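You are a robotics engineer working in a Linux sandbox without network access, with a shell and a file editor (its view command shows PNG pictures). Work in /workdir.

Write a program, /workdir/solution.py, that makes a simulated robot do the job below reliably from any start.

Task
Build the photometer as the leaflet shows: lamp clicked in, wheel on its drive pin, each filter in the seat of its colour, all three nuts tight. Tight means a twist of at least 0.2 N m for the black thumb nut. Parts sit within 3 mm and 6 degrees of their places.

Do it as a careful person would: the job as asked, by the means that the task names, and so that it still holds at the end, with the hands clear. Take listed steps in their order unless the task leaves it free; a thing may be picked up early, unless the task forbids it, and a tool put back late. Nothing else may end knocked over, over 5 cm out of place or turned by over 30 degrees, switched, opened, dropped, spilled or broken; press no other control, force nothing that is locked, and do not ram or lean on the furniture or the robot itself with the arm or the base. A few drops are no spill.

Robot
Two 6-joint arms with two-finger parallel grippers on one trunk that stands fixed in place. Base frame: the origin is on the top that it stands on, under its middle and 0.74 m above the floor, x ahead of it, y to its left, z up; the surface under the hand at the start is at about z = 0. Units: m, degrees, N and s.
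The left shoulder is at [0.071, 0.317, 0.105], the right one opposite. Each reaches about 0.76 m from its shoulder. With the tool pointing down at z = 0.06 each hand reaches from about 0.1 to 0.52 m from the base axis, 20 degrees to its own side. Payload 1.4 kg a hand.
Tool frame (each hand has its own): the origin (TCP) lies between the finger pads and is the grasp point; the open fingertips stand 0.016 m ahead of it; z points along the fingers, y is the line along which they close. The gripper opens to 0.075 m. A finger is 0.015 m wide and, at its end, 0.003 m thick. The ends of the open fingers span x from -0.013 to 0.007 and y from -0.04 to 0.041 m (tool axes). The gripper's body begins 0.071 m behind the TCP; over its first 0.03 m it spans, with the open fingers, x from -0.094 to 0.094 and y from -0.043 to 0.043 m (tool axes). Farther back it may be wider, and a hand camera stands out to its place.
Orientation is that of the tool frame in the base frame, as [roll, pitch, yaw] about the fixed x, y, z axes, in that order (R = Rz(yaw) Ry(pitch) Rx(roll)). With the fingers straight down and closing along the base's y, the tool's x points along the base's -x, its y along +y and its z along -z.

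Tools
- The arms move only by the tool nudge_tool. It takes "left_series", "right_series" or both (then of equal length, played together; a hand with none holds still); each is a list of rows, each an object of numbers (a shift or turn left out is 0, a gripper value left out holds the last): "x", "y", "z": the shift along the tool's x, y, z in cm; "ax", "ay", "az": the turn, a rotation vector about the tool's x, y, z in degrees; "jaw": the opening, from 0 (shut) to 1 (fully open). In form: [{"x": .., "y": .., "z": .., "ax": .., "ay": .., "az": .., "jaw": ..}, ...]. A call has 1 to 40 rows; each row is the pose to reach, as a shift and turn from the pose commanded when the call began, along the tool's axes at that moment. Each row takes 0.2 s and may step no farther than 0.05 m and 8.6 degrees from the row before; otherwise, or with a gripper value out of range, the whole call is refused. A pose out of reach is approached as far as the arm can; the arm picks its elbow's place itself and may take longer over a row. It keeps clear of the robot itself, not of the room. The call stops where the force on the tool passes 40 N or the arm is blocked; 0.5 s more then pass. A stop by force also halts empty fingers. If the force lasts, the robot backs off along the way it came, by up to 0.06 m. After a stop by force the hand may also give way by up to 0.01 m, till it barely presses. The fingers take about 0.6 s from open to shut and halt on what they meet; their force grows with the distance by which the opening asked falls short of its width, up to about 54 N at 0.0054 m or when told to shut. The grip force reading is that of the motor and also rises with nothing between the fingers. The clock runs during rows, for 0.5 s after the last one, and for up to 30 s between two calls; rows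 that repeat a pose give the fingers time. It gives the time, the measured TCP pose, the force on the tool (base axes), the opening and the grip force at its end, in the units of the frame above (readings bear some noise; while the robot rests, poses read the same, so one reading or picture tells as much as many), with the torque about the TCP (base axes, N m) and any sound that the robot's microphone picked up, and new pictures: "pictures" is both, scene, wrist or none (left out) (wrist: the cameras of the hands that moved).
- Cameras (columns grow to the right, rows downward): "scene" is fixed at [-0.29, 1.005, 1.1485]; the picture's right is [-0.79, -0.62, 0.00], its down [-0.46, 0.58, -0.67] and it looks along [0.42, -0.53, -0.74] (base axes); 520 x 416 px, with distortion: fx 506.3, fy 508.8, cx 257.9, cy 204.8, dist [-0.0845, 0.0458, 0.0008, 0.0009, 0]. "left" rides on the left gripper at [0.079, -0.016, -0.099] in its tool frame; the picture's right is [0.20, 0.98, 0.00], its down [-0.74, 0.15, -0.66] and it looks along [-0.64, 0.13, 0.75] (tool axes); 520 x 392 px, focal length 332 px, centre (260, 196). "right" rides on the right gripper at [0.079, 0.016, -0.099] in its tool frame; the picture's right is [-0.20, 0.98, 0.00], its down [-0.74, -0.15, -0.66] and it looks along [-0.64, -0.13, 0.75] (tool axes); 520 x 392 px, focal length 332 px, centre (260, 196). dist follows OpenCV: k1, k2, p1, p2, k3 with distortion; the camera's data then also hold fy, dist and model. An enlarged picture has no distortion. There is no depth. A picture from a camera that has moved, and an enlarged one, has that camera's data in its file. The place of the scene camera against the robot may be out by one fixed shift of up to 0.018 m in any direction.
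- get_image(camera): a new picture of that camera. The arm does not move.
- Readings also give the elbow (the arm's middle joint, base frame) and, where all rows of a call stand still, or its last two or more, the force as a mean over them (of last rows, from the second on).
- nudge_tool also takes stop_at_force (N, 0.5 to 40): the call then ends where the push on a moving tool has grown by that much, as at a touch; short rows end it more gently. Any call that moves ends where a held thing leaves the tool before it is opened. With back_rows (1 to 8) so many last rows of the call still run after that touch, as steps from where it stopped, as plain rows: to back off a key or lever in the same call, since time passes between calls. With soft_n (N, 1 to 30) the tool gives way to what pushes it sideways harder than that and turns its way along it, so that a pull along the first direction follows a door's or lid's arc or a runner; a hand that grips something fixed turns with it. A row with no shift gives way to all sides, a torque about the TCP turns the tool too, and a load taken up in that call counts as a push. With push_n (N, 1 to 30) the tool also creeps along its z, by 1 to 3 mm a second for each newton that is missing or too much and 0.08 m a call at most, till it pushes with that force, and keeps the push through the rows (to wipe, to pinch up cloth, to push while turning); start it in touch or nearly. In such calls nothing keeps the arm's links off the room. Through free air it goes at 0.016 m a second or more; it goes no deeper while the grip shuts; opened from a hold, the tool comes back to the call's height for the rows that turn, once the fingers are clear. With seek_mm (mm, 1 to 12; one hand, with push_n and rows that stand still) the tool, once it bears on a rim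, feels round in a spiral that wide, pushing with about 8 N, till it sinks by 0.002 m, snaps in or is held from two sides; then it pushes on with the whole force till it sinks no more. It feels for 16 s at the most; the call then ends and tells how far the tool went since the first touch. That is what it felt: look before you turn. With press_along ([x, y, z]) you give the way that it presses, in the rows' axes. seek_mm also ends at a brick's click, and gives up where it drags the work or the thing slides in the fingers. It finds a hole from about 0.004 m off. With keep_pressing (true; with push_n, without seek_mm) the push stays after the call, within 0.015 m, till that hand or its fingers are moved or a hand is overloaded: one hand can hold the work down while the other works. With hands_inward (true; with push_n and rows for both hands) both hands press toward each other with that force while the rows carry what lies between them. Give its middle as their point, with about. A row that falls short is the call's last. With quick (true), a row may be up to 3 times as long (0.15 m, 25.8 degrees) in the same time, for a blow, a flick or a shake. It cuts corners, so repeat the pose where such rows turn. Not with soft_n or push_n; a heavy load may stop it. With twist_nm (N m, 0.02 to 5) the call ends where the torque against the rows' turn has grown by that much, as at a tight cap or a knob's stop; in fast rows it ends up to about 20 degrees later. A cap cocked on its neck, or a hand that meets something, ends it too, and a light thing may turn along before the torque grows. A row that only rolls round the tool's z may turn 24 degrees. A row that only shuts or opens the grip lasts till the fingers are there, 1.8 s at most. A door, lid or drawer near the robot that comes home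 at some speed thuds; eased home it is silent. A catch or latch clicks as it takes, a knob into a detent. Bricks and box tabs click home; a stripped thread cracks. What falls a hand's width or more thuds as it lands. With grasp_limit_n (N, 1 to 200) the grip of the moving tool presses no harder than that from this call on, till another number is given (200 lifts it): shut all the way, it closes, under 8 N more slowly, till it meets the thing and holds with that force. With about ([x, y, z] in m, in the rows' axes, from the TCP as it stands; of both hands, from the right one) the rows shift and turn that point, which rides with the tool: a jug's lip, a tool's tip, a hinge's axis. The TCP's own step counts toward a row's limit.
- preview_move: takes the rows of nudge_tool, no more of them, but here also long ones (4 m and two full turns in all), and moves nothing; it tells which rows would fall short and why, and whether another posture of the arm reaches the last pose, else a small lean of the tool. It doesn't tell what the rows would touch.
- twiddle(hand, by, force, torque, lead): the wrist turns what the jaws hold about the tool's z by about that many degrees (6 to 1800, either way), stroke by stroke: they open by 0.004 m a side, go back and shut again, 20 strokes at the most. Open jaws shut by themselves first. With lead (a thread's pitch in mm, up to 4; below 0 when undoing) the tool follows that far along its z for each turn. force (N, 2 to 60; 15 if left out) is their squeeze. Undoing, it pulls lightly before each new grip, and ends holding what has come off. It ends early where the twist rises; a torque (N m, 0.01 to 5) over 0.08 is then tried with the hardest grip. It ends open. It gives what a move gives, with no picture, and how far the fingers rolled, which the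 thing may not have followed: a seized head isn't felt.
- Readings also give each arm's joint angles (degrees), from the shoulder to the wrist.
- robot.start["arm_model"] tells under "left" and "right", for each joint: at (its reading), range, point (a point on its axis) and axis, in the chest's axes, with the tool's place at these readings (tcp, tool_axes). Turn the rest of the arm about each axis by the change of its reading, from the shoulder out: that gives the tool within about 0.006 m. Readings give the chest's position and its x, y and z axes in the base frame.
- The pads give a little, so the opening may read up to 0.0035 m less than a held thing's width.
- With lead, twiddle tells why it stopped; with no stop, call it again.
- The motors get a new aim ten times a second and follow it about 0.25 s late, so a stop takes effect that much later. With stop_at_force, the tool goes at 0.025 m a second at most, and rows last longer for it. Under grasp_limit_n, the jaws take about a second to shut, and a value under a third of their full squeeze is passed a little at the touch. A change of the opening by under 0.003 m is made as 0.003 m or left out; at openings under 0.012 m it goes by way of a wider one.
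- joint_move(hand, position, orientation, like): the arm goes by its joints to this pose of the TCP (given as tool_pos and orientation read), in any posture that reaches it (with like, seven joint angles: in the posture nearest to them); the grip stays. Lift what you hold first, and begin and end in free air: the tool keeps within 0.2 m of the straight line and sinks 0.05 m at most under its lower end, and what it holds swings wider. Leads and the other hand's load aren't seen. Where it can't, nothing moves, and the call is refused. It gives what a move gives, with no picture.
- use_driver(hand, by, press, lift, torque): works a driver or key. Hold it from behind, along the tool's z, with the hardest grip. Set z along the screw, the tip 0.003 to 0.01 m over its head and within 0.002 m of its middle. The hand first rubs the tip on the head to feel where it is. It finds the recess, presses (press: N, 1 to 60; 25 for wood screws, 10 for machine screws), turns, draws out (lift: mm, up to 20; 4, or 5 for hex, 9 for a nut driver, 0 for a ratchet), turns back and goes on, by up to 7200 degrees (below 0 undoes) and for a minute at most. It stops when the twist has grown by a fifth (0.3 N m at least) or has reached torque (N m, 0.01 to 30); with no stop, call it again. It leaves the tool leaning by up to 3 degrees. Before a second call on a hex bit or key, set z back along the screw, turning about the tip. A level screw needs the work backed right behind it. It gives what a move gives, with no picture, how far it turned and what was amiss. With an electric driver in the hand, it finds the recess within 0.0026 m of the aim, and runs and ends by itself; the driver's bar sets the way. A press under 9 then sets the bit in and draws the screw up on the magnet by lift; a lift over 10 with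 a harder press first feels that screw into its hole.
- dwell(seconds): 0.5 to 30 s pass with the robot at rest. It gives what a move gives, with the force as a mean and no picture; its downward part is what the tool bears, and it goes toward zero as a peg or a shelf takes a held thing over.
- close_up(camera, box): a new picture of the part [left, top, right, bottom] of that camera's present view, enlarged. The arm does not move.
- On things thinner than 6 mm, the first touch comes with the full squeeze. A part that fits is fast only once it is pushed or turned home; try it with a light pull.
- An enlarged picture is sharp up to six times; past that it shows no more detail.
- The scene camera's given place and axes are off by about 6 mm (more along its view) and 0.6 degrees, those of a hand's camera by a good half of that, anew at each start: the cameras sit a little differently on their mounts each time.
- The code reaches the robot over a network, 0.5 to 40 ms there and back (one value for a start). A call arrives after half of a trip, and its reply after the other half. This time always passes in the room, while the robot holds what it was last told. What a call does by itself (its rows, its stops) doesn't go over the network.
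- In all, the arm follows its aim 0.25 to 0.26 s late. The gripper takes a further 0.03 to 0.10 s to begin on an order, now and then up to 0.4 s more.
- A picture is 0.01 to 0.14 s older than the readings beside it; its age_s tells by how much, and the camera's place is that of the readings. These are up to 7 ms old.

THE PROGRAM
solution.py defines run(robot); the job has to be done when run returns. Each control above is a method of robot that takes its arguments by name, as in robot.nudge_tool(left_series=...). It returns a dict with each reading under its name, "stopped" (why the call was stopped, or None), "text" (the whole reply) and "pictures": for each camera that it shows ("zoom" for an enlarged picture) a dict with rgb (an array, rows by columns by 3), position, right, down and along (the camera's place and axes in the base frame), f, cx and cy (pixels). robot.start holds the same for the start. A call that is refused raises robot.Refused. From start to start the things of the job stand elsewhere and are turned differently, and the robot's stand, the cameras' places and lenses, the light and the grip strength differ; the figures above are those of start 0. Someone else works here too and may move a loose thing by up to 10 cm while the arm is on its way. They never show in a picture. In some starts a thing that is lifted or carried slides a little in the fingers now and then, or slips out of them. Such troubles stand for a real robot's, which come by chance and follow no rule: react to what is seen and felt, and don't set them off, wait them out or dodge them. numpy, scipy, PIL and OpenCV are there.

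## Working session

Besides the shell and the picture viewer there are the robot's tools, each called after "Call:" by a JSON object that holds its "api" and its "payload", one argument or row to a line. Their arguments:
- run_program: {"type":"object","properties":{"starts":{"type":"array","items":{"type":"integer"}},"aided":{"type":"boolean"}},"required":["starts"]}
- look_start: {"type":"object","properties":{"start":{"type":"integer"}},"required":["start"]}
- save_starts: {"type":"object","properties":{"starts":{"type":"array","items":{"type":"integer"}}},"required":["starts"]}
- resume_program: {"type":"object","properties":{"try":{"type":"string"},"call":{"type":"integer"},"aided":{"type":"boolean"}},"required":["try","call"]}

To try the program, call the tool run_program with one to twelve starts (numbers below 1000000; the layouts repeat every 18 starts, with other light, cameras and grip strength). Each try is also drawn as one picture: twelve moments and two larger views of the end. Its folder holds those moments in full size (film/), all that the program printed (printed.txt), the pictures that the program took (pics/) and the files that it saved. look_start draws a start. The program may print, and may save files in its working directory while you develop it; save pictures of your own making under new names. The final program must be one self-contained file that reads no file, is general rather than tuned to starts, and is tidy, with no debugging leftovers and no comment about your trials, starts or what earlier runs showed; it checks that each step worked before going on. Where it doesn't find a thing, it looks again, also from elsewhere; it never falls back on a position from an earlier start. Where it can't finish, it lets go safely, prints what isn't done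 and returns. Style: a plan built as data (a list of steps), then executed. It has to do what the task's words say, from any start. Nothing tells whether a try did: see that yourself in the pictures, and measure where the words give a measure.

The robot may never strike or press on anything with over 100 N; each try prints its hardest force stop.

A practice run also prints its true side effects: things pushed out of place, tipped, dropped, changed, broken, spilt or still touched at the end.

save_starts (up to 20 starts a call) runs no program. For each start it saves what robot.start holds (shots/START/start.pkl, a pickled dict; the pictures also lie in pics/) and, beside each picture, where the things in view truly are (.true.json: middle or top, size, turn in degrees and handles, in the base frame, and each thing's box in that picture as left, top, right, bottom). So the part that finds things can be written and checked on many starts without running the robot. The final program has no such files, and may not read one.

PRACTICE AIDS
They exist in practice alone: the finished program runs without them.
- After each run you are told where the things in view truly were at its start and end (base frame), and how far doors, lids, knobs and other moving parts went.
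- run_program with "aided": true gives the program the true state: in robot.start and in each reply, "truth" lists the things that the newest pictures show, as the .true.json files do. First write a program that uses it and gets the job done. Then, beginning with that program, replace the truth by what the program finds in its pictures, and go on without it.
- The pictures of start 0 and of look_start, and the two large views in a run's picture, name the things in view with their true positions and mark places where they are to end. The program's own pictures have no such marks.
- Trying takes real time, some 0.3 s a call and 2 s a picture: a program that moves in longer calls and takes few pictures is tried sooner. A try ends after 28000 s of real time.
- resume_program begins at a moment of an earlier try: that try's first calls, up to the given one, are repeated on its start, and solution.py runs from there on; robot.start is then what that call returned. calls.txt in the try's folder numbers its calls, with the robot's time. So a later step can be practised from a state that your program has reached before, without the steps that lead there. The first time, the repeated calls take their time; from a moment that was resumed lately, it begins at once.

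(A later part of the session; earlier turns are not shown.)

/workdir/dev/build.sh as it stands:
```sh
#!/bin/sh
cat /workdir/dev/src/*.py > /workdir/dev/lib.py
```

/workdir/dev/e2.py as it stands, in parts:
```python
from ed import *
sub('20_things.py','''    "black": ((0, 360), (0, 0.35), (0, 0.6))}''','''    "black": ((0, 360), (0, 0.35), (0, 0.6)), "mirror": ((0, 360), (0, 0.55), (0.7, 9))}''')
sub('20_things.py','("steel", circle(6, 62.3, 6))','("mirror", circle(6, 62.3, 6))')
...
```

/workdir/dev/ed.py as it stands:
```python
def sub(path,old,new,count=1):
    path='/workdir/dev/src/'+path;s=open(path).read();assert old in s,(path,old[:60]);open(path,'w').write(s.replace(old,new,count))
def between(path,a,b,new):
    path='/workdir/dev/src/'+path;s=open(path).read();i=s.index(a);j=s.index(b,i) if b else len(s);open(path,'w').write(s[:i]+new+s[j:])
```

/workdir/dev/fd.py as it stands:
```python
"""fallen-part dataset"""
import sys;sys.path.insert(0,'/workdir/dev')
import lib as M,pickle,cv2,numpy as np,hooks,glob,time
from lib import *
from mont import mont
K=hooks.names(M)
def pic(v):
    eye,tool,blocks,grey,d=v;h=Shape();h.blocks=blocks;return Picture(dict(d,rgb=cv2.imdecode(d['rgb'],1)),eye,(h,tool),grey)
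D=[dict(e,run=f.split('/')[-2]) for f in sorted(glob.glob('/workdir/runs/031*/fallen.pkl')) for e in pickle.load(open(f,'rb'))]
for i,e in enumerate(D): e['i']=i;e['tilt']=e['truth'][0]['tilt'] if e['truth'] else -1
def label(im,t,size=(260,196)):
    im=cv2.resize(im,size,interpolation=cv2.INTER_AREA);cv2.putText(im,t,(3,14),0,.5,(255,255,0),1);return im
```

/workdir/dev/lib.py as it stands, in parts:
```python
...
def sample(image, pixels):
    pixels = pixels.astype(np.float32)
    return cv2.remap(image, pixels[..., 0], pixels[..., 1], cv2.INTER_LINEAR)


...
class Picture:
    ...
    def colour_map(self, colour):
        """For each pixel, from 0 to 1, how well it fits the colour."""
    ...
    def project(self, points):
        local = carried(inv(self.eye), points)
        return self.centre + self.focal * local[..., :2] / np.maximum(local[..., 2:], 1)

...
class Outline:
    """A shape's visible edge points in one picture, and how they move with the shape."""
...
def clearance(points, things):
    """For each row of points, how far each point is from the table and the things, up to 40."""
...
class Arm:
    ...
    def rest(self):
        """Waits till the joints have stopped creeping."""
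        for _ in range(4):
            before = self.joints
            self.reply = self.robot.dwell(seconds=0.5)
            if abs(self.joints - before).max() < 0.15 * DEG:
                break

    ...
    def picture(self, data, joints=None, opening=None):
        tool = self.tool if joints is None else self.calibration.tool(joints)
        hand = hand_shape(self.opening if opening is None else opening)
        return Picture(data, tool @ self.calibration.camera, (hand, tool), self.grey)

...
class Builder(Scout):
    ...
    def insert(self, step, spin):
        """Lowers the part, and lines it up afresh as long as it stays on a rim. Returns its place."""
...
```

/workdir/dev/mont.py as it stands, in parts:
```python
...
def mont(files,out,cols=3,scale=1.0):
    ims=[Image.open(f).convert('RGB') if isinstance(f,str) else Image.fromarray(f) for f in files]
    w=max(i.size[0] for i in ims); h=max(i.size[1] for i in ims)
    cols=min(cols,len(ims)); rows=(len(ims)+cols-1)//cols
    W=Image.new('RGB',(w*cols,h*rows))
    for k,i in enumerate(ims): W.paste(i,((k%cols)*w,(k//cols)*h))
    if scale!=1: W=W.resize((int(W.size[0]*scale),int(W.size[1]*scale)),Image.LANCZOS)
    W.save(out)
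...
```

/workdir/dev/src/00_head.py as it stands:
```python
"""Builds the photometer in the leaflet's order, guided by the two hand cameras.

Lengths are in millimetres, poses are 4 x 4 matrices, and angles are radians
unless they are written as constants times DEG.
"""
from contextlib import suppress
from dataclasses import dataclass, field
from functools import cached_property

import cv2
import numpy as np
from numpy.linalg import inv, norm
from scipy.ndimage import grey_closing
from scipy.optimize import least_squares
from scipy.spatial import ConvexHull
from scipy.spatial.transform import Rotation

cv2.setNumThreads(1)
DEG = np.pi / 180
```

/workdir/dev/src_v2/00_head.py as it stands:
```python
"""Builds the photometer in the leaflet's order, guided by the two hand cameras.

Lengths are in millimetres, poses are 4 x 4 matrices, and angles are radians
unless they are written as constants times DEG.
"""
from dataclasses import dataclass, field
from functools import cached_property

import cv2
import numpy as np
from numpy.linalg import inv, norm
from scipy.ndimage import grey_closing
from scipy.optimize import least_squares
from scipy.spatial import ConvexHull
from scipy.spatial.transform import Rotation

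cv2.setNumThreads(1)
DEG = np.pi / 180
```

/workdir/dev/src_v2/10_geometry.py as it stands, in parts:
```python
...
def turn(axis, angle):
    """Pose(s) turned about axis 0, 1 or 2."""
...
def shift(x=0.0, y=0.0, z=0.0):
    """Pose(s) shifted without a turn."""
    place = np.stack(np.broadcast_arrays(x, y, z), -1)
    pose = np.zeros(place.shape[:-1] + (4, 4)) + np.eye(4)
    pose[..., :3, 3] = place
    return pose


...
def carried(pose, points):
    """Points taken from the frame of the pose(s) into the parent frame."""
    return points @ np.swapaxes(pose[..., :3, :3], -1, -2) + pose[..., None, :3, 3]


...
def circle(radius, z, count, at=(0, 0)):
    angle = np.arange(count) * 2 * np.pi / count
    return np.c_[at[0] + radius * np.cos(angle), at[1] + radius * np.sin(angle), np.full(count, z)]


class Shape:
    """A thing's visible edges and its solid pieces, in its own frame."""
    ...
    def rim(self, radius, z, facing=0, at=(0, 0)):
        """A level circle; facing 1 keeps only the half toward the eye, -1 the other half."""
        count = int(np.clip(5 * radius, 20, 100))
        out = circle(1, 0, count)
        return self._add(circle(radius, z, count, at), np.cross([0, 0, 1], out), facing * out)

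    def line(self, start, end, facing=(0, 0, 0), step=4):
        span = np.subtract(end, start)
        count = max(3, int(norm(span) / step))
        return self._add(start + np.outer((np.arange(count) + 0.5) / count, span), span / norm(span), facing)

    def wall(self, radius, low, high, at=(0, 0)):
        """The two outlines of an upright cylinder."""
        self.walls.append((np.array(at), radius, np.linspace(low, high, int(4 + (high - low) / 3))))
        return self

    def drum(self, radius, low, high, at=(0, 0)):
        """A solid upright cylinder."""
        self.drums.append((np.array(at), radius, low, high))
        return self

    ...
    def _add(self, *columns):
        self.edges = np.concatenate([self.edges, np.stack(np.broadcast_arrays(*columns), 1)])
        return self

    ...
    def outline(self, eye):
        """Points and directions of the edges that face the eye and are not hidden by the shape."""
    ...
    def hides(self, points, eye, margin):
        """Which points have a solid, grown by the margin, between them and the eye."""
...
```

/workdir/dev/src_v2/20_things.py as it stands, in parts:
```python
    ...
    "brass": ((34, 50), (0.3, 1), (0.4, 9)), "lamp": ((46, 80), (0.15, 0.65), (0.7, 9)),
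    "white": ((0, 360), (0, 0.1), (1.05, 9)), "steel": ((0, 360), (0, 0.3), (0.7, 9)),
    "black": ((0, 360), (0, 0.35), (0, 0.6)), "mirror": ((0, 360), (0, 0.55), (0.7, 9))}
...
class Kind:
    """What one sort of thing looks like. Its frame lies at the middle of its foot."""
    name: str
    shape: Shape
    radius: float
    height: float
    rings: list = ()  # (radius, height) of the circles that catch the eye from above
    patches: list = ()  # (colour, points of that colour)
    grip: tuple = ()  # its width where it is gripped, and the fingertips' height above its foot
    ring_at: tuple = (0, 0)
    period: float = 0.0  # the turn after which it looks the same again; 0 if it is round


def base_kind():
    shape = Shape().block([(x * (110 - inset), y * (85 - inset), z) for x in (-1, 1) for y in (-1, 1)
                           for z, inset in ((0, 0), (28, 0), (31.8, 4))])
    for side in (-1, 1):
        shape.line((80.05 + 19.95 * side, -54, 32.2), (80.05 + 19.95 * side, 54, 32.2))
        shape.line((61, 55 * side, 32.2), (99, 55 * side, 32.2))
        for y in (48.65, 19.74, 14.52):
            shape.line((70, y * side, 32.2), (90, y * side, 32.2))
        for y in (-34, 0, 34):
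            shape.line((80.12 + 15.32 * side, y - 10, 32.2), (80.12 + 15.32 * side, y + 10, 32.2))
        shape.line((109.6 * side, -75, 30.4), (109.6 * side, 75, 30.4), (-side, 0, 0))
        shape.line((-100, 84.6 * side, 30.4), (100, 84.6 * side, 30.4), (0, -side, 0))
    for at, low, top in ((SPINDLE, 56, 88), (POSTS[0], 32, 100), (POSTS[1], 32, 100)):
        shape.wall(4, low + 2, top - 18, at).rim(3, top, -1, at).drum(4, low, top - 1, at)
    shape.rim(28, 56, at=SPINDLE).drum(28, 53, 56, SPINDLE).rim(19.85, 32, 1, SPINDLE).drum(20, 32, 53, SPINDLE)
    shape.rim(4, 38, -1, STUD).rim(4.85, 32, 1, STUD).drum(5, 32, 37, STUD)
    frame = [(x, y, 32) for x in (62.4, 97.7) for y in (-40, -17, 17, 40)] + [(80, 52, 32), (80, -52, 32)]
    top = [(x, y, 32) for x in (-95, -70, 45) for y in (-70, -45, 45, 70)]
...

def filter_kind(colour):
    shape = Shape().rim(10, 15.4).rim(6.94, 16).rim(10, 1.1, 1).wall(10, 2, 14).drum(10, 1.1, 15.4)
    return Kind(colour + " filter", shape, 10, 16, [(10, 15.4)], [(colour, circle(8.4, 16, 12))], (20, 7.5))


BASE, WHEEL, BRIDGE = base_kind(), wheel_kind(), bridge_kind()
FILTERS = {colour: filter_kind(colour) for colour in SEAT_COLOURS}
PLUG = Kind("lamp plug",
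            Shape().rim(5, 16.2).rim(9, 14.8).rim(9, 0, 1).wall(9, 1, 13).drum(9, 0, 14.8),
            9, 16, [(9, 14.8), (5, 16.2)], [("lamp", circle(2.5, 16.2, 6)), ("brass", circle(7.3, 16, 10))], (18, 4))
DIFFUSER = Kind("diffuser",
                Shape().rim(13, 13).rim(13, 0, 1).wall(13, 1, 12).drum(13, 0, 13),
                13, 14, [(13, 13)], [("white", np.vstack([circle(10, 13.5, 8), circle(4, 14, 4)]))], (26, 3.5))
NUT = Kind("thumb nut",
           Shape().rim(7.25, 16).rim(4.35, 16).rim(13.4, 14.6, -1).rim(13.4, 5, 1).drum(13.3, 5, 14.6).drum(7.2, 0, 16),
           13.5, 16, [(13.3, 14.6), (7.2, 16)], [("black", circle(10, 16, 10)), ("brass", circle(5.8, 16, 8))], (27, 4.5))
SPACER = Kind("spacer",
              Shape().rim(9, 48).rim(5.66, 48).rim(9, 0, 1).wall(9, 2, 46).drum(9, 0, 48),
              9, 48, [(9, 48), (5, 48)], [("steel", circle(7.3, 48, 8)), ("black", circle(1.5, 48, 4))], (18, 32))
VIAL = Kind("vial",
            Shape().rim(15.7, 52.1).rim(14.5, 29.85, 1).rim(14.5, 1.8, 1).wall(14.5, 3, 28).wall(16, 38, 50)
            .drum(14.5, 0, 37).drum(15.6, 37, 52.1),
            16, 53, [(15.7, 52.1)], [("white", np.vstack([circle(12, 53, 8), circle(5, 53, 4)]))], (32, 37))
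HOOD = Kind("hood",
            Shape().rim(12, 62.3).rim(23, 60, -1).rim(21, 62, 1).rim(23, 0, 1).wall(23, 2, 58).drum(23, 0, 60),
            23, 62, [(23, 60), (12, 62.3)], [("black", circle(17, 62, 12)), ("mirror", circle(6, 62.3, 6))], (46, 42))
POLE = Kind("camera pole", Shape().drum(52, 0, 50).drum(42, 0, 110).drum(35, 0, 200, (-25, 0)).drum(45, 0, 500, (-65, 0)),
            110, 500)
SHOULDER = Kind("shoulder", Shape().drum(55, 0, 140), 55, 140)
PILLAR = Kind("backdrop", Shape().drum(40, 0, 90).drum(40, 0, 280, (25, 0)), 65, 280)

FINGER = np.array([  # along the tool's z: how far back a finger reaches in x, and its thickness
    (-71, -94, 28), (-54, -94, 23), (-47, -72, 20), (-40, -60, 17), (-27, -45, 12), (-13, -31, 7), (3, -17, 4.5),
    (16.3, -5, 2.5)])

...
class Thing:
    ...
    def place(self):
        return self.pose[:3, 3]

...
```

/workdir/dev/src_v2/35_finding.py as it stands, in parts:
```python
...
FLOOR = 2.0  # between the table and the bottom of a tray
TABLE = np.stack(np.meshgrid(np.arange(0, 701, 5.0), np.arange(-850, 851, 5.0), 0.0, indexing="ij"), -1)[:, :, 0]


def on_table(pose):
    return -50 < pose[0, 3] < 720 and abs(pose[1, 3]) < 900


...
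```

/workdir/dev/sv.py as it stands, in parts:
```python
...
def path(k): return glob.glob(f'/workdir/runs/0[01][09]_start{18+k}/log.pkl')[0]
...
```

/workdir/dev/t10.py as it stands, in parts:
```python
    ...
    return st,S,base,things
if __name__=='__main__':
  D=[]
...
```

View /workdir/v/a.png

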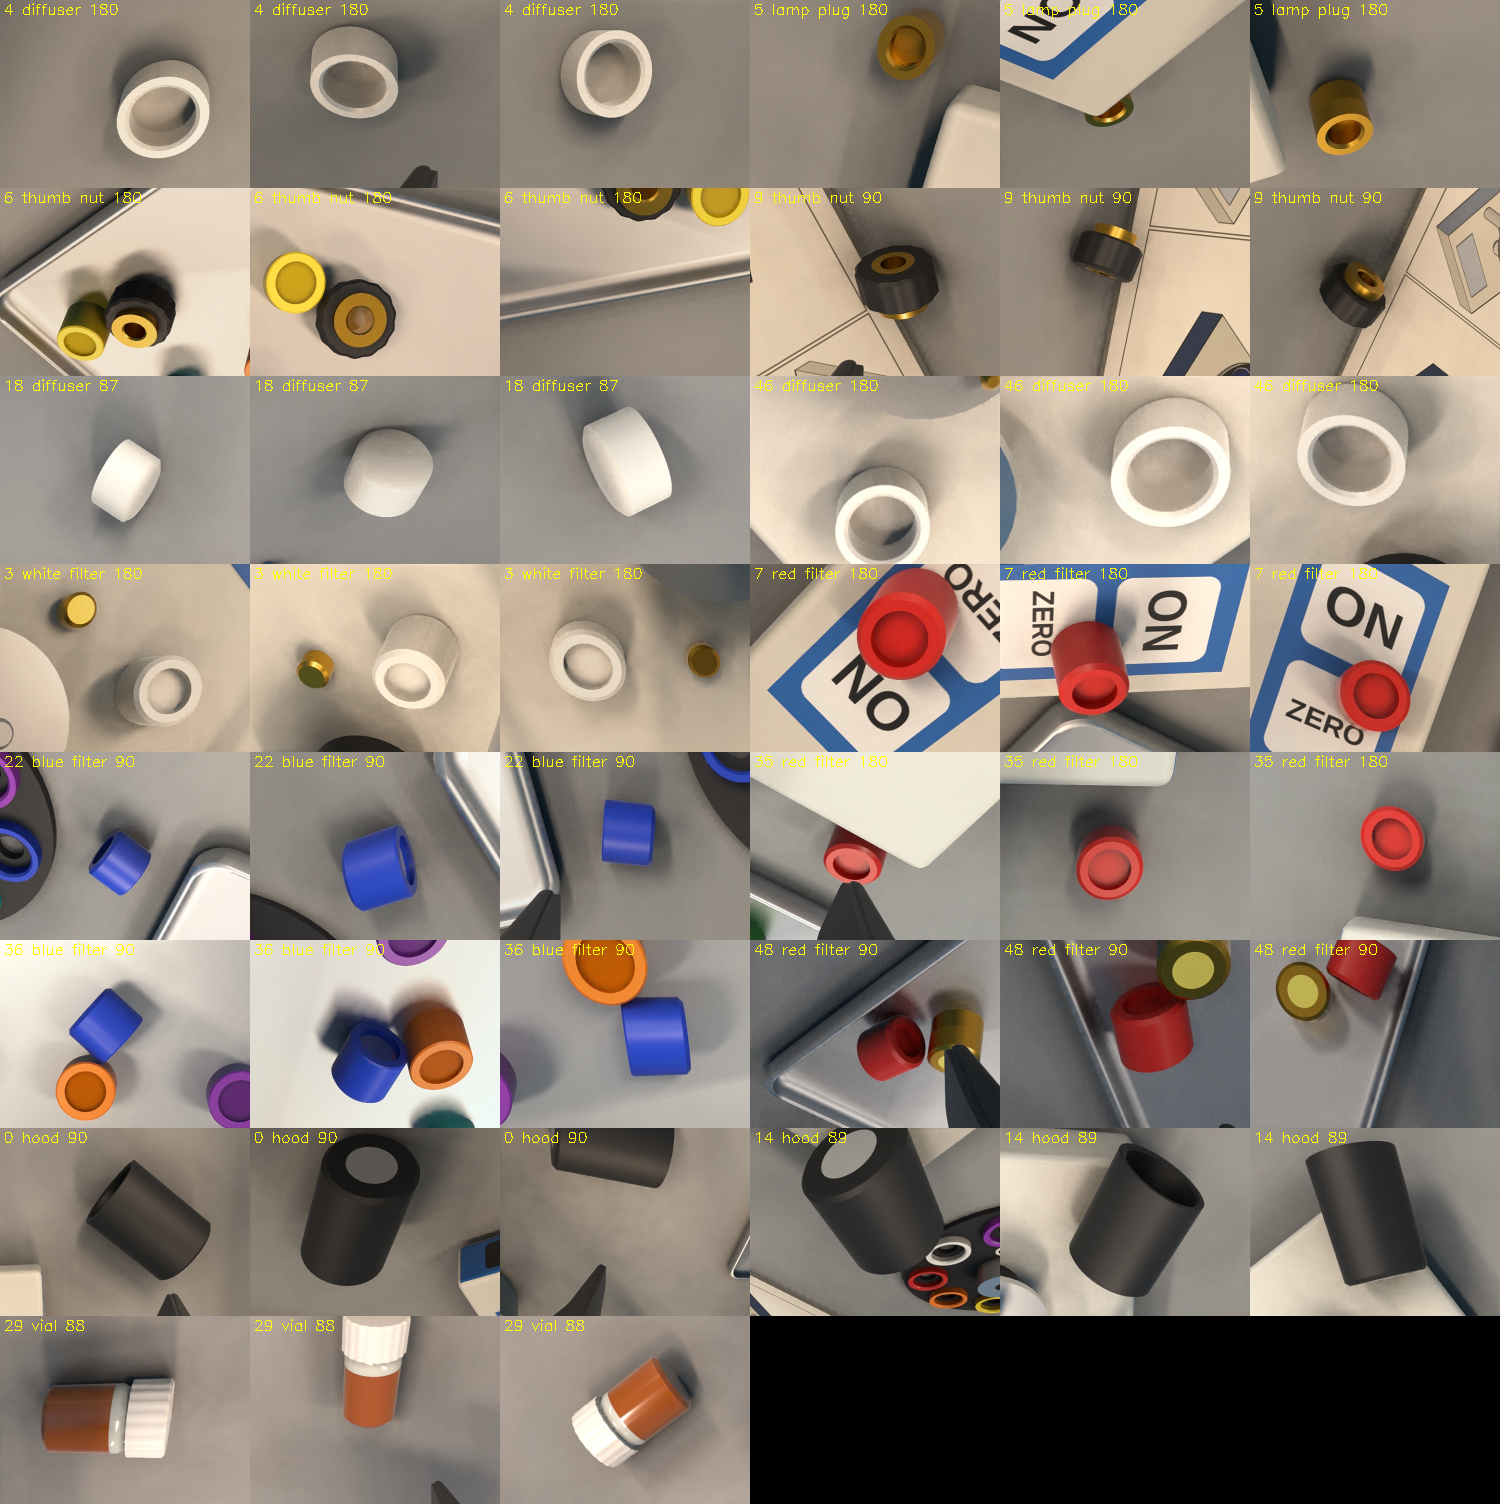

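```bash
cd /workdir/dev
cat > /tmp/e.py <<'EOF'
import sys;sys.path.insert(0,'/workdir/dev')
from ed import *
sub('00_head.py','from functools import cached_property','from functools import cache, cached_property')
sub('00_head.py','from scipy.spatial import ConvexHull','from scipy.sparse import csr_matrix\nfrom scipy.spatial import ConvexHull')
sub('10_geometry.py','''    def line(self, start''','''    def underside(self, *radii, z=0):
        """Level circles that show only from below."""
        for radius in radii:
            out = circle(1, 0, int(np.clip(5 * radius, 20, 100)))
            self._add(radius * out + (0, 0, z), np.cross([0, 0, 1], out), (0, 0, -1))
        return self

    def line(self, start''')
T='20_things.py'
sub(T,'''    "white": ((0, 360)''','''    "brown": ((8, 30), (0.4, 1), (0.3, 9)), "pale": ((0, 360), (0, 0.15), (0.7, 9)),
    "white": ((0, 360)''')
sub(T,'''    period: float = 0.0  # the turn after which it looks the same again; 0 if it is round
''','''    period: float = 0.0  # the turn after which it looks the same again; 0 if it is round
    flanks: list = ()  # (colour, points of that colour) on its sides and underneath

    @property
    def middle(self):
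        return shift(z=self.height / 2)

    @cached_property
    def reach(self):
        """How far it reaches from its middle."""
        return norm(self.shape.points - self.middle[:3, 3], axis=1).max()

    def colours(self, eye):
        """(colour, points of that colour) as far as they show to an eye."""
        return [(colour, points[~self.shape.hides(points, eye, -0.3)]) for colour, points in (*self.patches, *self.flanks)]


def flank(colour, *rings):
    return colour, np.vstack([circle(radius, z, 12) for radius, z in rings])
''')
between(T,'def filter_kind','BASE, WHEEL, BRIDGE =','''def filter_kind(colour):
    shape = Shape().rim(10, 15.4).rim(6.94, 16).rim(10, 1.1, 1).wall(10, 2, 14).drum(10, 1.1, 15.4)
    shape.underside(8.5, 6.3).underside(10, z=1.1)
    return Kind(colour + " filter", shape, 10, 16, [(10, 15.4)], [(colour, circle(8.4, 16, 12))], (20, 7.5),
                flanks=[flank(colour.replace("white", "pale"), (7.5, 0), (10, 5), (10, 11))])


''')
between(T,'PLUG = Kind','POLE = Kind','''PLUG = Kind("lamp plug",
            Shape().rim(5, 16.2).rim(9, 14.8).rim(9, 0, 1).underside(9, 6.3).wall(9, 1, 13).drum(9, 0, 14.8),
            9, 16, [(9, 14.8), (5, 16.2)], [("lamp", circle(2.5, 16.2, 6)), ("brass", circle(7.3, 16, 10))], (18, 4),
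            flanks=[flank("brass", (7.5, 0), (9, 4), (9, 11))])
DIFFUSER = Kind("diffuser",
                Shape().rim(13, 13).rim(13, 0, 1).underside(13, 10.3).wall(13, 1, 12).drum(13, 0, 13),
                13, 14, [(13, 13)], [("white", np.vstack([circle(10, 13.5, 8), circle(4, 14, 4)]))], (26, 3.5),
                flanks=[flank("pale", (11.7, 0), (13, 4), (13, 9))])
NUT = Kind("thumb nut",
           Shape().rim(7.25, 16).rim(4.35, 16).rim(13.4, 14.6, -1).rim(13.4, 5, 1).underside(7.8, 4.35)
           .underside(13.4, z=5).wall(7.8, 0.5, 3.5).drum(13.3, 5, 14.6).drum(7.2, 0, 16),
           13.5, 16, [(13.3, 14.6), (7.2, 16)], [("black", circle(10, 16, 10)), ("brass", circle(5.8, 16, 8))], (27, 4.5),
           flanks=[flank("black", (11, 5), (13.3, 8), (13.3, 12)), flank("brass", (6, 0), (7.8, 2))])
SPACER = Kind("spacer",
              Shape().rim(9, 48).rim(5.66, 48).rim(9, 0, 1).underside(9, 5.66).wall(9, 2, 46).drum(9, 0, 48),
              9, 48, [(9, 48), (5, 48)], [("steel", circle(7.3, 48, 8)), ("black", circle(1.5, 48, 4))], (18, 32),
              flanks=[flank("mirror", (7.3, 0), (9, 12), (9, 36))])
VIAL = Kind("vial",
            Shape().rim(15.7, 52.1).rim(14.5, 29.85, 1).rim(14.5, 1.8, 1).underside(14.5, z=1.8).underside(16, z=36.5)
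            .wall(14.5, 3, 28).wall(16, 38, 50).drum(14.5, 0, 37).drum(15.6, 37, 52.1),
            16, 53, [(15.7, 52.1)], [("white", np.vstack([circle(12, 53, 8), circle(5, 53, 4)]))], (32, 37),
            flanks=[flank("brown", (8, 0), (14.5, 9), (14.5, 22)), flank("pale", (16, 45))])
HOOD = Kind("hood",
            Shape().rim(12, 62.3).rim(23, 60, -1).rim(21, 62, 1).rim(23, 0, 1).underside(23).wall(23, 2, 58).drum(23, 0, 60),
            23, 62, [(23, 60), (12, 62.3)], [("black", circle(17, 62, 12)), ("mirror", circle(6, 62.3, 6))], (46, 42),
            flanks=[flank("black", (7, 0), (23, 15), (23, 45))])
''')
F='35_finding.py'
s=open('/workdir/dev/src/'+F).read().rstrip('\n')+'''


@cache
def attitudes(kind):
    """How a thing looks from every side: its poses about a line of sight, and for each its edges and its colours.

    Edges and colours are weights on the cells of SCREEN, with one layer after the other.
    """
    spins, side = turn(2, np.arange(0, 360, 10) * DEG), int(np.sqrt(len(SCREEN)))
    poses, edges, colours = [], [], []

    def cells(points):
        at = np.round(points[..., :2] * 300 / (300 + points[..., 2:]) * 12 / kind.reach).astype(int) + side // 2
        return at[..., 1].clip(0, side - 1) * side + at[..., 0].clip(0, side - 1)

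    def weights(values, cell, layers):
        row = np.broadcast_to(np.arange(len(cell))[:, None], cell.shape)
        return csr_matrix((values.ravel(), (row.ravel(), cell.ravel())), (len(cell), layers * len(SCREEN)), np.float32)

    for lean in np.arange(0, 75 if kind.period else 181, 12) * DEG:
        for yaw in np.arange(0, kind.period + 1e-9, 15 * DEG):
            pose = turn(0, np.pi + lean) @ turn(2, yaw) @ inv(kind.middle)
            eye, turned = (inv(pose) @ shift(z=-300))[:3, 3], spins @ pose
            points, directions = kind.shape.outline(eye)
            along = directions @ turned[:, :2, :3].transpose(0, 2, 1)
            angle, cell = 2 * np.arctan2(along[..., 0], -along[..., 1]), cells(carried(turned, points))
            edges.append(weights(np.c_[np.cos(angle), np.sin(angle)] / len(points), np.c_[cell, cell + len(SCREEN)], 2))
            patches = kind.colours(eye)
            cell = np.hstack([cells(carried(turned, points)) + i * len(SCREEN) for i, (_, points) in enumerate(patches)])
            colours.append(weights(np.full(cell.shape, 1 / cell.shape[1]), cell, len(patches)))
            poses.append(turned)
    return np.concatenate(poses), vstack(edges), vstack(colours)


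def resting_points(kind, picture, known):
    """Points with edges and the right colours round them, at which the middle of such a thing could rest."""
    eye, thickness = picture.eye[:3, 3], min(kind.radius, kind.height / 2)
    size = kind.reach * picture.focal / eye[2]
    colour = np.max([picture.colour_map(colour) for colour, _ in (*kind.patches, *kind.flanks)], 0)
    window, step = (int(1.6 * size) + 1,) * 2, max(2, int(size / 8))
    promise = (cv2.blur(colour, window) * cv2.blur(norm(picture.edges, axis=2), window))[::step, ::step]
    v, u = np.nonzero(promise > 0.02)
    rays = np.c_[(step * np.c_[u, v] - picture.centre) / picture.focal, np.ones(len(u))] @ picture.eye[:3, :3].T
    points = np.vstack([eye + rays * (z + thickness - eye[2]) / rays[:, 2:].clip(max=-0.1) for z in (FLOOR, 32, 62, 88)])
    gaps = clearance(points, known)
    fine = np.flatnonzero((gaps > 0.4 * thickness) & (gaps < thickness + 8) & on_table(points.T)
                          & (norm(points - eye, axis=1) < 1.5 * eye[2]))
    return points[fine[np.argsort(-np.tile(promise[v, u], 4)[fine])[:8000]]]


def glimpses(kind, picture, known):
    """(score, pose) for such a thing in any attitude, best first."""
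    poses, edges, colours = attitudes(kind)
    middles, eye, found = resting_points(kind, picture, known), picture.eye[:3, 3], []
    blurred = cv2.GaussianBlur(picture.edges, (0, 0), 0.7 * kind.reach / 12 * picture.focal / eye[2])
    tints = [picture.colour_map(colour) for colour, _ in (*kind.patches, *kind.flanks)]
    for first in range(0, len(middles), 500):
        frames = shift(*middles[first:first + 500].T)
        sight = frames[:, :3, 3] - eye
        axes = np.stack([np.cross(picture.eye[:3, 1], sight), np.cross(sight, np.cross(picture.eye[:3, 1], sight)), sight], 2)
        frames[:, :3, :3] = axes / norm(axes, axis=1, keepdims=True)
        pixels = picture.project(carried(frames, SCREEN * kind.reach / 12))
        scores = ((edges @ np.hstack(cv2.split(sample(blurred, pixels))).T)
                  * (0.2 + 0.8 * (colours @ np.hstack([sample(tint, pixels) for tint in tints]).T)))
        found += zip(scores.max(0), frames @ poses[scores.argmax(0)])
    return sorted(found, key=lambda each: -each[0])
'''
s=s.replace('''def on_table(pose):
    return -50 < pose[0, 3] < 720 and abs(pose[1, 3]) < 900
''','''SCREEN = np.array([(x, y, 0.0) for y in range(-14, 15) for x in range(-14, 15)])  # a thing reaches 12 cells of it


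def on_table(place):
    return (-50 < place[0]) & (place[0] < 720) & (abs(place[1]) < 900)
''').replace('[:, :, 0]\n\n\nSCREEN','[:, :, 0]\nSCREEN').replace('on_table(pose)','on_table(pose[:, 3])')
open('/workdir/dev/src/'+F,'w').write(s)
sub('00_head.py','import csr_matrix','import csr_matrix, vstack')
EOF
python /tmp/e.py; sh build.sh; cat > f1.py <<'EOF'
from fd import *
from multiprocessing import Pool
def known(e): return [Thing(K[n],p) for n,p in e['room']]
def tmid(e): return 1000*np.array(e['truth'][0]['centre'])
def distinct(G,kind,n):
    out=[]
    for s,p in G:
        m=(p@kind.middle)[:3,3]
        if all(norm(m[:2]-o[:2])>kind.reach for _,o,_ in out): out.append((s,m,p))
        if len(out)==n: break
    return out
def one(e):
    if not e['truth'] or tmid(e)[2]<0: return None
    kind=K[e['kind']];line=f"{e['i']:2d} {e['kind'][:10]:10s} {e['tilt']:3d}"
    for v in e['views']:
        p=pic(v[0]);t=time.time();G=distinct(glimpses(kind,p,known(e)),kind,8)
        ok=[norm(np.subtract(*p.project(np.array([m,tmid(e)]))))<22 for s,m,_ in G]
        r=ok.index(True) if any(ok) else -1
        line+=f" | r{r:2d} {G[r][0] if r>=0 else 0:.2f} f{max([g[0] for g,o in zip(G,ok) if not o],default=0):.2f} {time.time()-t:.0f}s"
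    return line
if __name__=='__main__':
    for l in Pool(2).imap(one,sorted(D,key=lambda e:e['kind'])):
        if l: print(l)
EOF
OMP_NUM_THREADS=1 python f1.py
```

```text
22 blue filte  90 | r 0 0.57 f0.23 0s | r 0 0.63 f0.22 0s | r 0 0.54 f0.22 0s
36 blue filte  90 | r 0 0.53 f0.23 0s | r 0 0.58 f0.17 0s | r 0 0.51 f0.21 0s
49 blue filte  90 | r 0 0.59 f0.23 0s | r 0 0.55 f0.16 0s | r 0 0.53 f0.21 0s
27 bridge       7 | r-1 0.00 f0.09 0s | r 0 0.42 f0.11 0s | r-1 0.00 f0.20 0s
41 bridge       0 | r 0 0.26 f0.11 0s | r 0 0.32 f0.21 0s | r 0 0.31 f0.11 0s
54 bridge      24 | r 0 0.22 f0.13 0s | r 0 0.30 f0.11 0s | r-1 0.00 f0.32 0s
 4 diffuser   180 | r 0 0.85 f0.40 1s | r 0 0.81 f0.41 1s | r 0 0.87 f0.54 1s
18 diffuser    87 | r 0 0.68 f0.55 1s | r-1 0.00 f0.49 1s | r 0 0.61 f0.45 1s
32 diffuser     0
46 diffuser   180 | r-1 0.00 f0.78 1s | r 0 0.75 f0.57 1s | r 0 0.74 f0.55 1s
 0 hood        90 | r 0 0.42 f0.30 1s | r 0 0.48 f0.34 0s | r 6 0.18 f0.32 0s
14 hood        89 | r 1 0.24 f0.26 0s | r 0 0.33 f0.31 0s | r 0 0.36 f0.34 1s
28 hood        90 | r 0 0.39 f0.26 0s | r 0 0.31 f0.25 0s | r 0 0.34 f0.31 0s
43 hood        90 | r 1 0.26 f0.31 0s | r-1 0.00 f0.30 0s | r 0 0.28 f0.23 0s
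 5 lamp plug  180 | r 0 0.73 f0.35 0s | r 0 0.15 f0.10 0s | r 0 0.70 f0.24 0s
19 lamp plug  180
33 lamp plug    0 | r 0 0.79 f0.16 0s | r 0 0.69 f0.36 0s | r 0 0.58 f0.11 0s
 7 red filter 180 | r 0 0.71 f0.21 0s | r 0 0.66 f0.16 0s | r 0 0.72 f0.17 0s
21 red filter   0 | r 0 0.84 f0.14 0s | r 0 0.85 f0.21 0s | r 0 0.81 f0.16 0s
35 red filter 180 | r 0 0.32 f0.14 0s | r 0 0.82 f0.16 0s | r 0 0.83 f0.16 0s
48 red filter  90 | r-1 0.00 f0.00 0s | r 0 0.53 f0.18 0s | r 0 0.41 f0.20 0s
 2 spacer      90 | r-1 0.00 f0.54 1s | r-1 0.00 f0.42 0s | r-1 0.00 f0.37 0s
 8 spacer     111 | r-1 0.00 f0.51 0s | r-1 0.00 f0.58 1s | r 1 0.42 f0.45 0s
16 spacer      90 | r 4 0.42 f0.46 1s | r-1 0.00 f0.44 1s | r-1 0.00 f0.48 0s
23 spacer      90 | r-1 0.00 f0.49 1s | r-1 0.00 f0.38 0s | r 1 0.43 f0.44 0s
30 spacer      90 | r-1 0.00 f0.42 1s | r 6 0.33 f0.51 1s | r-1 0.00 f0.44 1s
37 spacer      90 | r-1 0.00 f0.60 1s | r 2 0.41 f0.52 1s | r 6 0.36 f0.40 0s
45 spacer      90 | r-1 0.00 f0.50 1s | r-1 0.00 f0.48 0s | r 1 0.39 f0.43 1s
50 spacer      90 | r-1 0.00 f0.43 0s | r-1 0.00 f0.41 1s | r 3 0.33 f0.38 1s
10 teal filte   0 | r 0 0.87 f0.18 0s | r 0 0.79 f0.15 0s | r-1 0.00 f0.00 0s
25 teal filte   0 | r 0 0.63 f0.21 0s | r 0 0.85 f0.16 0s | r 0 0.83 f0.27 0s
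39 teal filte   0 | r 0 0.82 f0.16 0s | r 0 0.66 f0.21 0s | r 0 0.87 f0.37 0s
52 teal filte   0 | r 0 0.76 f0.20 0s | r 0 0.85 f0.14 0s | r 0 0.53 f0.15 0s
 6 thumb nut  180 | r 0 0.51 f0.31 1s | r 0 0.70 f0.29 1s | r-1 0.00 f0.33 0s
 9 thumb nut   90 | r 0 0.57 f0.35 1s | r 5 0.37 f0.42 1s | r 7 0.30 f0.37 1s
 1 vial         0 | r-1 0.00 f0.46 0s | r-1 0.00 f0.31 1s | r-1 0.00 f0.50 1s
15 vial        88 | r 0 0.38 f0.32 1s | r 0 0.43 f0.26 0s | r-1 0.00 f0.39 0s
29 vial        88 | r 1 0.21 f0.40 0s | r 1 0.28 f0.45 0s | r 1 0.26 f0.45 1s
44 vial        88 | r 0 0.44 f0.28 0s | r 0 0.35 f0.28 1s | r 0 0.43 f0.17 0s
13 wheel        0 | r 0 0.23 f0.05 2s | r-1 0.00 f0.06 0s | r 0 0.34 f0.09 2s
42 wheel        7 | r 0 0.16 f0.07 2s | r-1 0.00 f0.08 0s | r 0 0.21 f0.07 0s
55 wheel        0 | r 0 0.31 f0.06 1s | r-1 0.00 f0.05 0s | r 0 0.23 f0.07 1s
 3 white filt 180 | r 0 0.65 f0.59 1s | r 0 0.66 f0.52 1s | r 0 0.75 f0.61 1s
17 white filt   0 | r 0 0.78 f0.57 1s | r-1 0.00 f0.48 1s | r 0 0.83 f0.59 1s
31 white filt   0 | r 0 0.80 f0.58 1s | r 0 0.57 f0.56 1s | r 0 0.79 f0.64 1s
11 yellow fil   0 | r 0 0.81 f0.15 0s | r 0 0.68 f0.21 0s | r 0 0.85 f0.38 0s
26 yellow fil   0 | r 0 0.84 f0.18 0s | r 0 0.88 f0.14 0s | r 0 0.73 f0.13 0s
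40 yellow fil   0 | r 0 0.75 f0.26 0s | r 0 0.72 f0.16 0s | r 0 0.85 f0.23 0s
53 yellow fil  90 | r 0 0.61 f0.17 0s
```

```bash
cd /workdir/dev; cat > f2.py <<'EOF'
from f1 import *
ims=[]
for a in sys.argv[1:]:
    i,j=map(int,a.split('.'));e=D[i];kind=K[e['kind']];p=pic(e['views'][j][0]);im=p.data['rgb'].copy()
    for k,(s,m,P) in enumerate(distinct(glimpses(kind,p,known(e)),kind,5)):
        for x,y in Outline(p,kind.shape,P,[],1).pixels: im[int(y),int(x)]=(255,0,255)
        cv2.putText(im,f'{s:.2f}',tuple(p.project(m[None])[0].astype(int)+[8,-8]),0,.4,(255,255,0),1)
    cv2.circle(im,tuple(p.project(tmid(e)[None])[0].astype(int)),38,(0,255,0),1);ims.append(label(im,a+e['kind'],(520,392)))
mont(ims,'/workdir/v/a.png',3)
EOF
python f2.py 2.0 8.1 16.1 30.0 45.1 50.0 1.0 29.1 43.1 0.2 18.1 46.0
```

```text
(no output)
```

View /workdir/v/a.png

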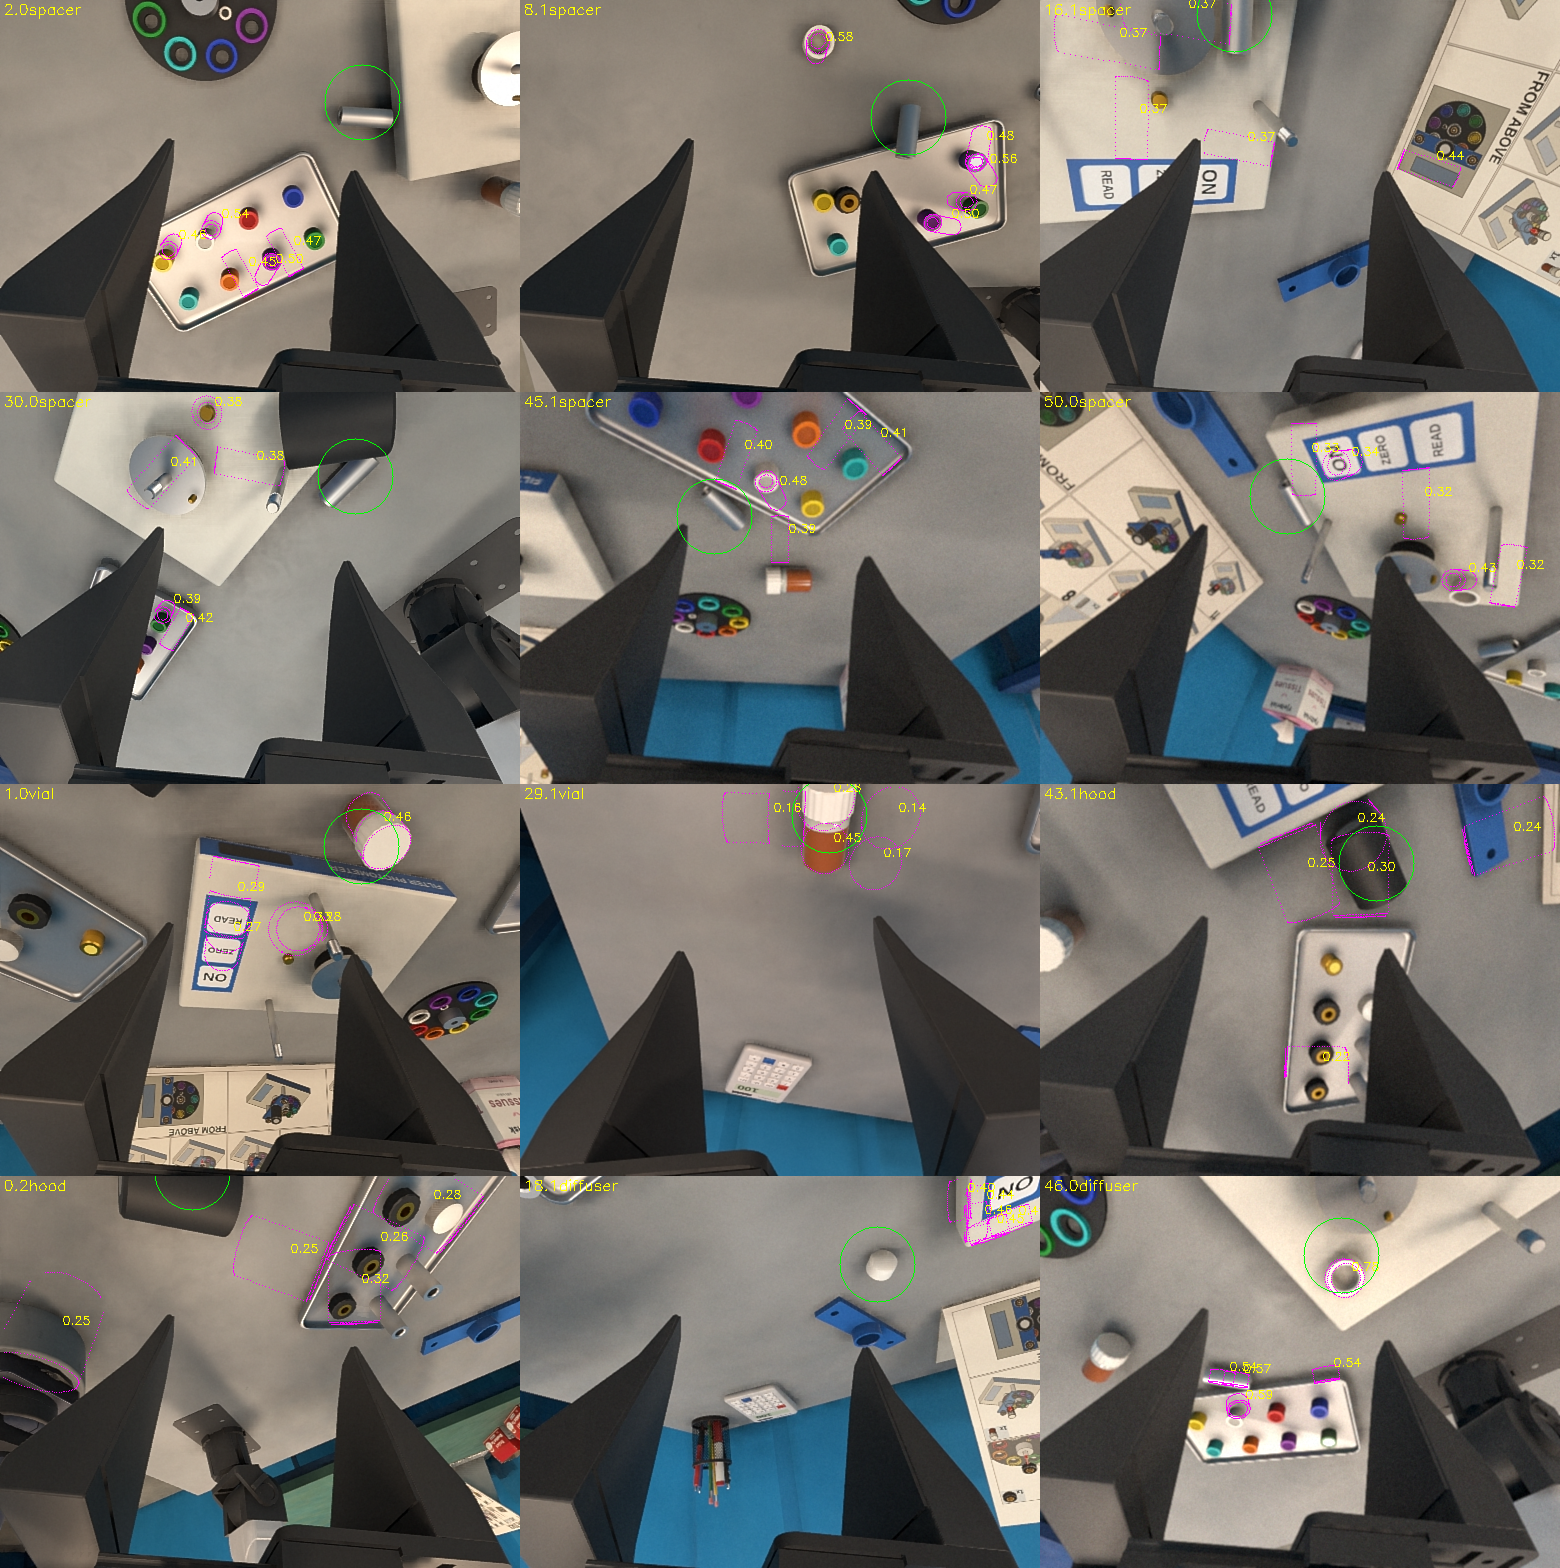

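```bash
cd /workdir/dev; cat > /tmp/e.py <<'EOF'
import sys;sys.path.insert(0,'/workdir/dev')
from ed import *
F='35_finding.py'
sub(F,'''            points, directions = kind.shape.outline(eye)
''','''            points, directions = kind.shape.outline(eye)
            apart = np.unique(cells(carried(pose, points)), return_index=True)[1]
            points, directions = points[apart], directions[apart]
''')
sub(F,'''def resting_points(kind, picture, known):''','''def new_edges(picture, known):
    """The picture's edges without those of the hand and the known things."""
    explained = np.uint8(picture.clear < 0.5)
    for thing in known:
        u, v = Outline(picture, *thing.solid, (), 1).pixels.round().astype(int).T
        explained[v, u] = 1
    return picture.edges * (1 - cv2.dilate(explained, np.ones((7, 7))))[..., None]


def resting_points(kind, picture, edges, known):''')
sub(F,'cv2.blur(norm(picture.edges, axis=2), window))[::step','cv2.blur(norm(edges, axis=2), window))[::step')
sub(F,'''    middles, eye, found = resting_points(kind, picture, known), picture.eye[:3, 3], []
    blurred = cv2.GaussianBlur(picture.edges,''','''    fresh = new_edges(picture, known)
    middles, eye, found = resting_points(kind, picture, fresh, known), picture.eye[:3, 3], []
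    blurred = cv2.GaussianBlur(fresh,''')
sub(F,"(0.2 + 0.8 * (colours @ np.hstack([sample(tint, pixels) for tint in tints]).T)))","(colours @ np.hstack([sample(tint, pixels) for tint in tints]).T))")
T='20_things.py'
sub(T,'flank("mirror", (7.3','flank("metal", (7.3')
sub(T,'''(0.7, 9)),
    "white"''','''(0.7, 9)), "metal": ((0, 360), (0, 0.55), (0, 9)),
    "white"''')
EOF
python /tmp/e.py; sh build.sh; sed -i 's/norm(np.subtract(\*p.project(np.array(\[m,tmid(e)\]))))<22/norm(np.cross(m-tmid(e),(m-p.eye[:3,3])\/norm(m-p.eye[:3,3])))<24/' f1.py; sed -i "s/    for l in Pool(2).imap(one,sorted(D,key=lambda e:e\['kind'\])):/    for l in Pool(2).imap(one,sorted([e for e in D if e['kind'].split()[0] not in('red','blue','teal','yellow')],key=lambda e:e['kind'])):/" f1.py; OMP_NUM_THREADS=1 python f1.py
```

```text
27 bridge       7 | r 0 0.09 f0.04 0s | r 0 0.39 f0.11 0s | r-1 0.00 f0.18 0s
41 bridge       0 | r 0 0.34 f0.12 0s | r 0 0.32 f0.13 0s | r 0 0.31 f0.10 0s
54 bridge      24 | r-1 0.00 f0.17 0s | r 0 0.20 f0.12 0s | r 0 0.30 f0.14 0s
 4 diffuser   180 | r 0 0.85 f0.32 1s | r 0 0.81 f0.29 1s | r 0 0.87 f0.52 1s
18 diffuser    87 | r 0 0.67 f0.55 1s | r 4 0.36 f0.42 1s | r 0 0.60 f0.40 1s
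32 diffuser     0
46 diffuser   180 | r 0 0.82 f0.59 1s | r 0 0.74 f0.35 1s | r 0 0.73 f0.48 1s
 0 hood        90 | r 0 0.49 f0.21 1s | r 0 0.48 f0.30 0s | r 3 0.16 f0.21 0s
14 hood        89 | r 0 0.21 f0.20 0s | r 0 0.43 f0.30 0s | r 0 0.41 f0.36 1s
28 hood        90 | r 0 0.33 f0.17 0s | r 0 0.30 f0.14 0s | r 0 0.26 f0.22 0s
43 hood        90 | r 0 0.30 f0.15 0s | r 0 0.37 f0.14 0s | r 0 0.27 f0.16 0s
 5 lamp plug  180 | r 0 0.72 f0.11 0s | r 0 0.07 f0.04 0s | r 0 0.69 f0.15 0s
19 lamp plug  180
33 lamp plug    0 | r 0 0.78 f0.07 0s | r 0 0.67 f0.08 0s | r 0 0.56 f0.00 0s
 2 spacer      90 | r 1 0.52 f0.62 1s | r 1 0.35 f0.35 0s | r 0 0.49 f0.35 0s
 8 spacer     111 | r 0 0.43 f0.41 0s | r 0 0.55 f0.45 1s | r 0 0.47 f0.46 0s
16 spacer      90 | r 0 0.45 f0.37 1s | r 3 0.32 f0.48 1s | r 0 0.32 f0.29 0s
23 spacer      90 | r 2 0.44 f0.59 1s | r-1 0.00 f0.51 0s | r 0 0.39 f0.33 0s
30 spacer      90 | r 0 0.47 f0.44 1s | r 0 0.52 f0.38 1s | r 0 0.52 f0.50 1s
37 spacer      90 | r 2 0.52 f0.57 1s | r 0 0.50 f0.45 1s | r 0 0.41 f0.37 0s
45 spacer      90 | r 0 0.54 f0.40 1s | r 0 0.54 f0.32 0s | r 0 0.55 f0.36 1s
50 spacer      90 | r 2 0.31 f0.33 0s | r 0 0.45 f0.38 1s | r-1 0.00 f0.41 1s
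 6 thumb nut  180 | r 0 0.36 f0.25 1s | r 0 0.60 f0.22 1s | r 5 0.14 f0.21 0s
 9 thumb nut   90 | r 0 0.57 f0.25 1s | r 4 0.34 f0.39 1s | r 3 0.25 f0.33 1s
 1 vial         0 | r 0 0.47 f0.25 0s | r 0 0.29 f0.25 1s | r 0 0.57 f0.29 1s
15 vial        88 | r 0 0.41 f0.21 1s | r 0 0.46 f0.27 0s | r 0 0.43 f0.35 0s
29 vial        88 | r 0 0.42 f0.18 0s | r 0 0.48 f0.15 0s | r 0 0.48 f0.20 1s
44 vial        88 | r 0 0.54 f0.23 0s | r 0 0.41 f0.27 1s | r 0 0.44 f0.12 0s
13 wheel        0 | r 0 0.19 f0.03 1s | r-1 0.00 f0.05 0s | r 0 0.31 f0.04 1s
42 wheel        7 | r 0 0.11 f0.05 1s | r 0 0.05 f0.03 0s | r 0 0.22 f0.05 0s
55 wheel        0 | r 0 0.28 f0.03 1s | r-1 0.00 f0.05 0s | r 0 0.20 f0.03 1s
 3 white filt 180 | r 0 0.69 f0.50 1s | r 0 0.63 f0.50 1s | r 0 0.78 f0.62 1s
17 white filt   0 | r 0 0.78 f0.54 1s | r-1 0.00 f0.49 1s | r 0 0.83 f0.56 1s
31 white filt   0 | r 0 0.80 f0.53 1s | r 0 0.56 f0.50 1s | r 0 0.85 f0.59 1s
```

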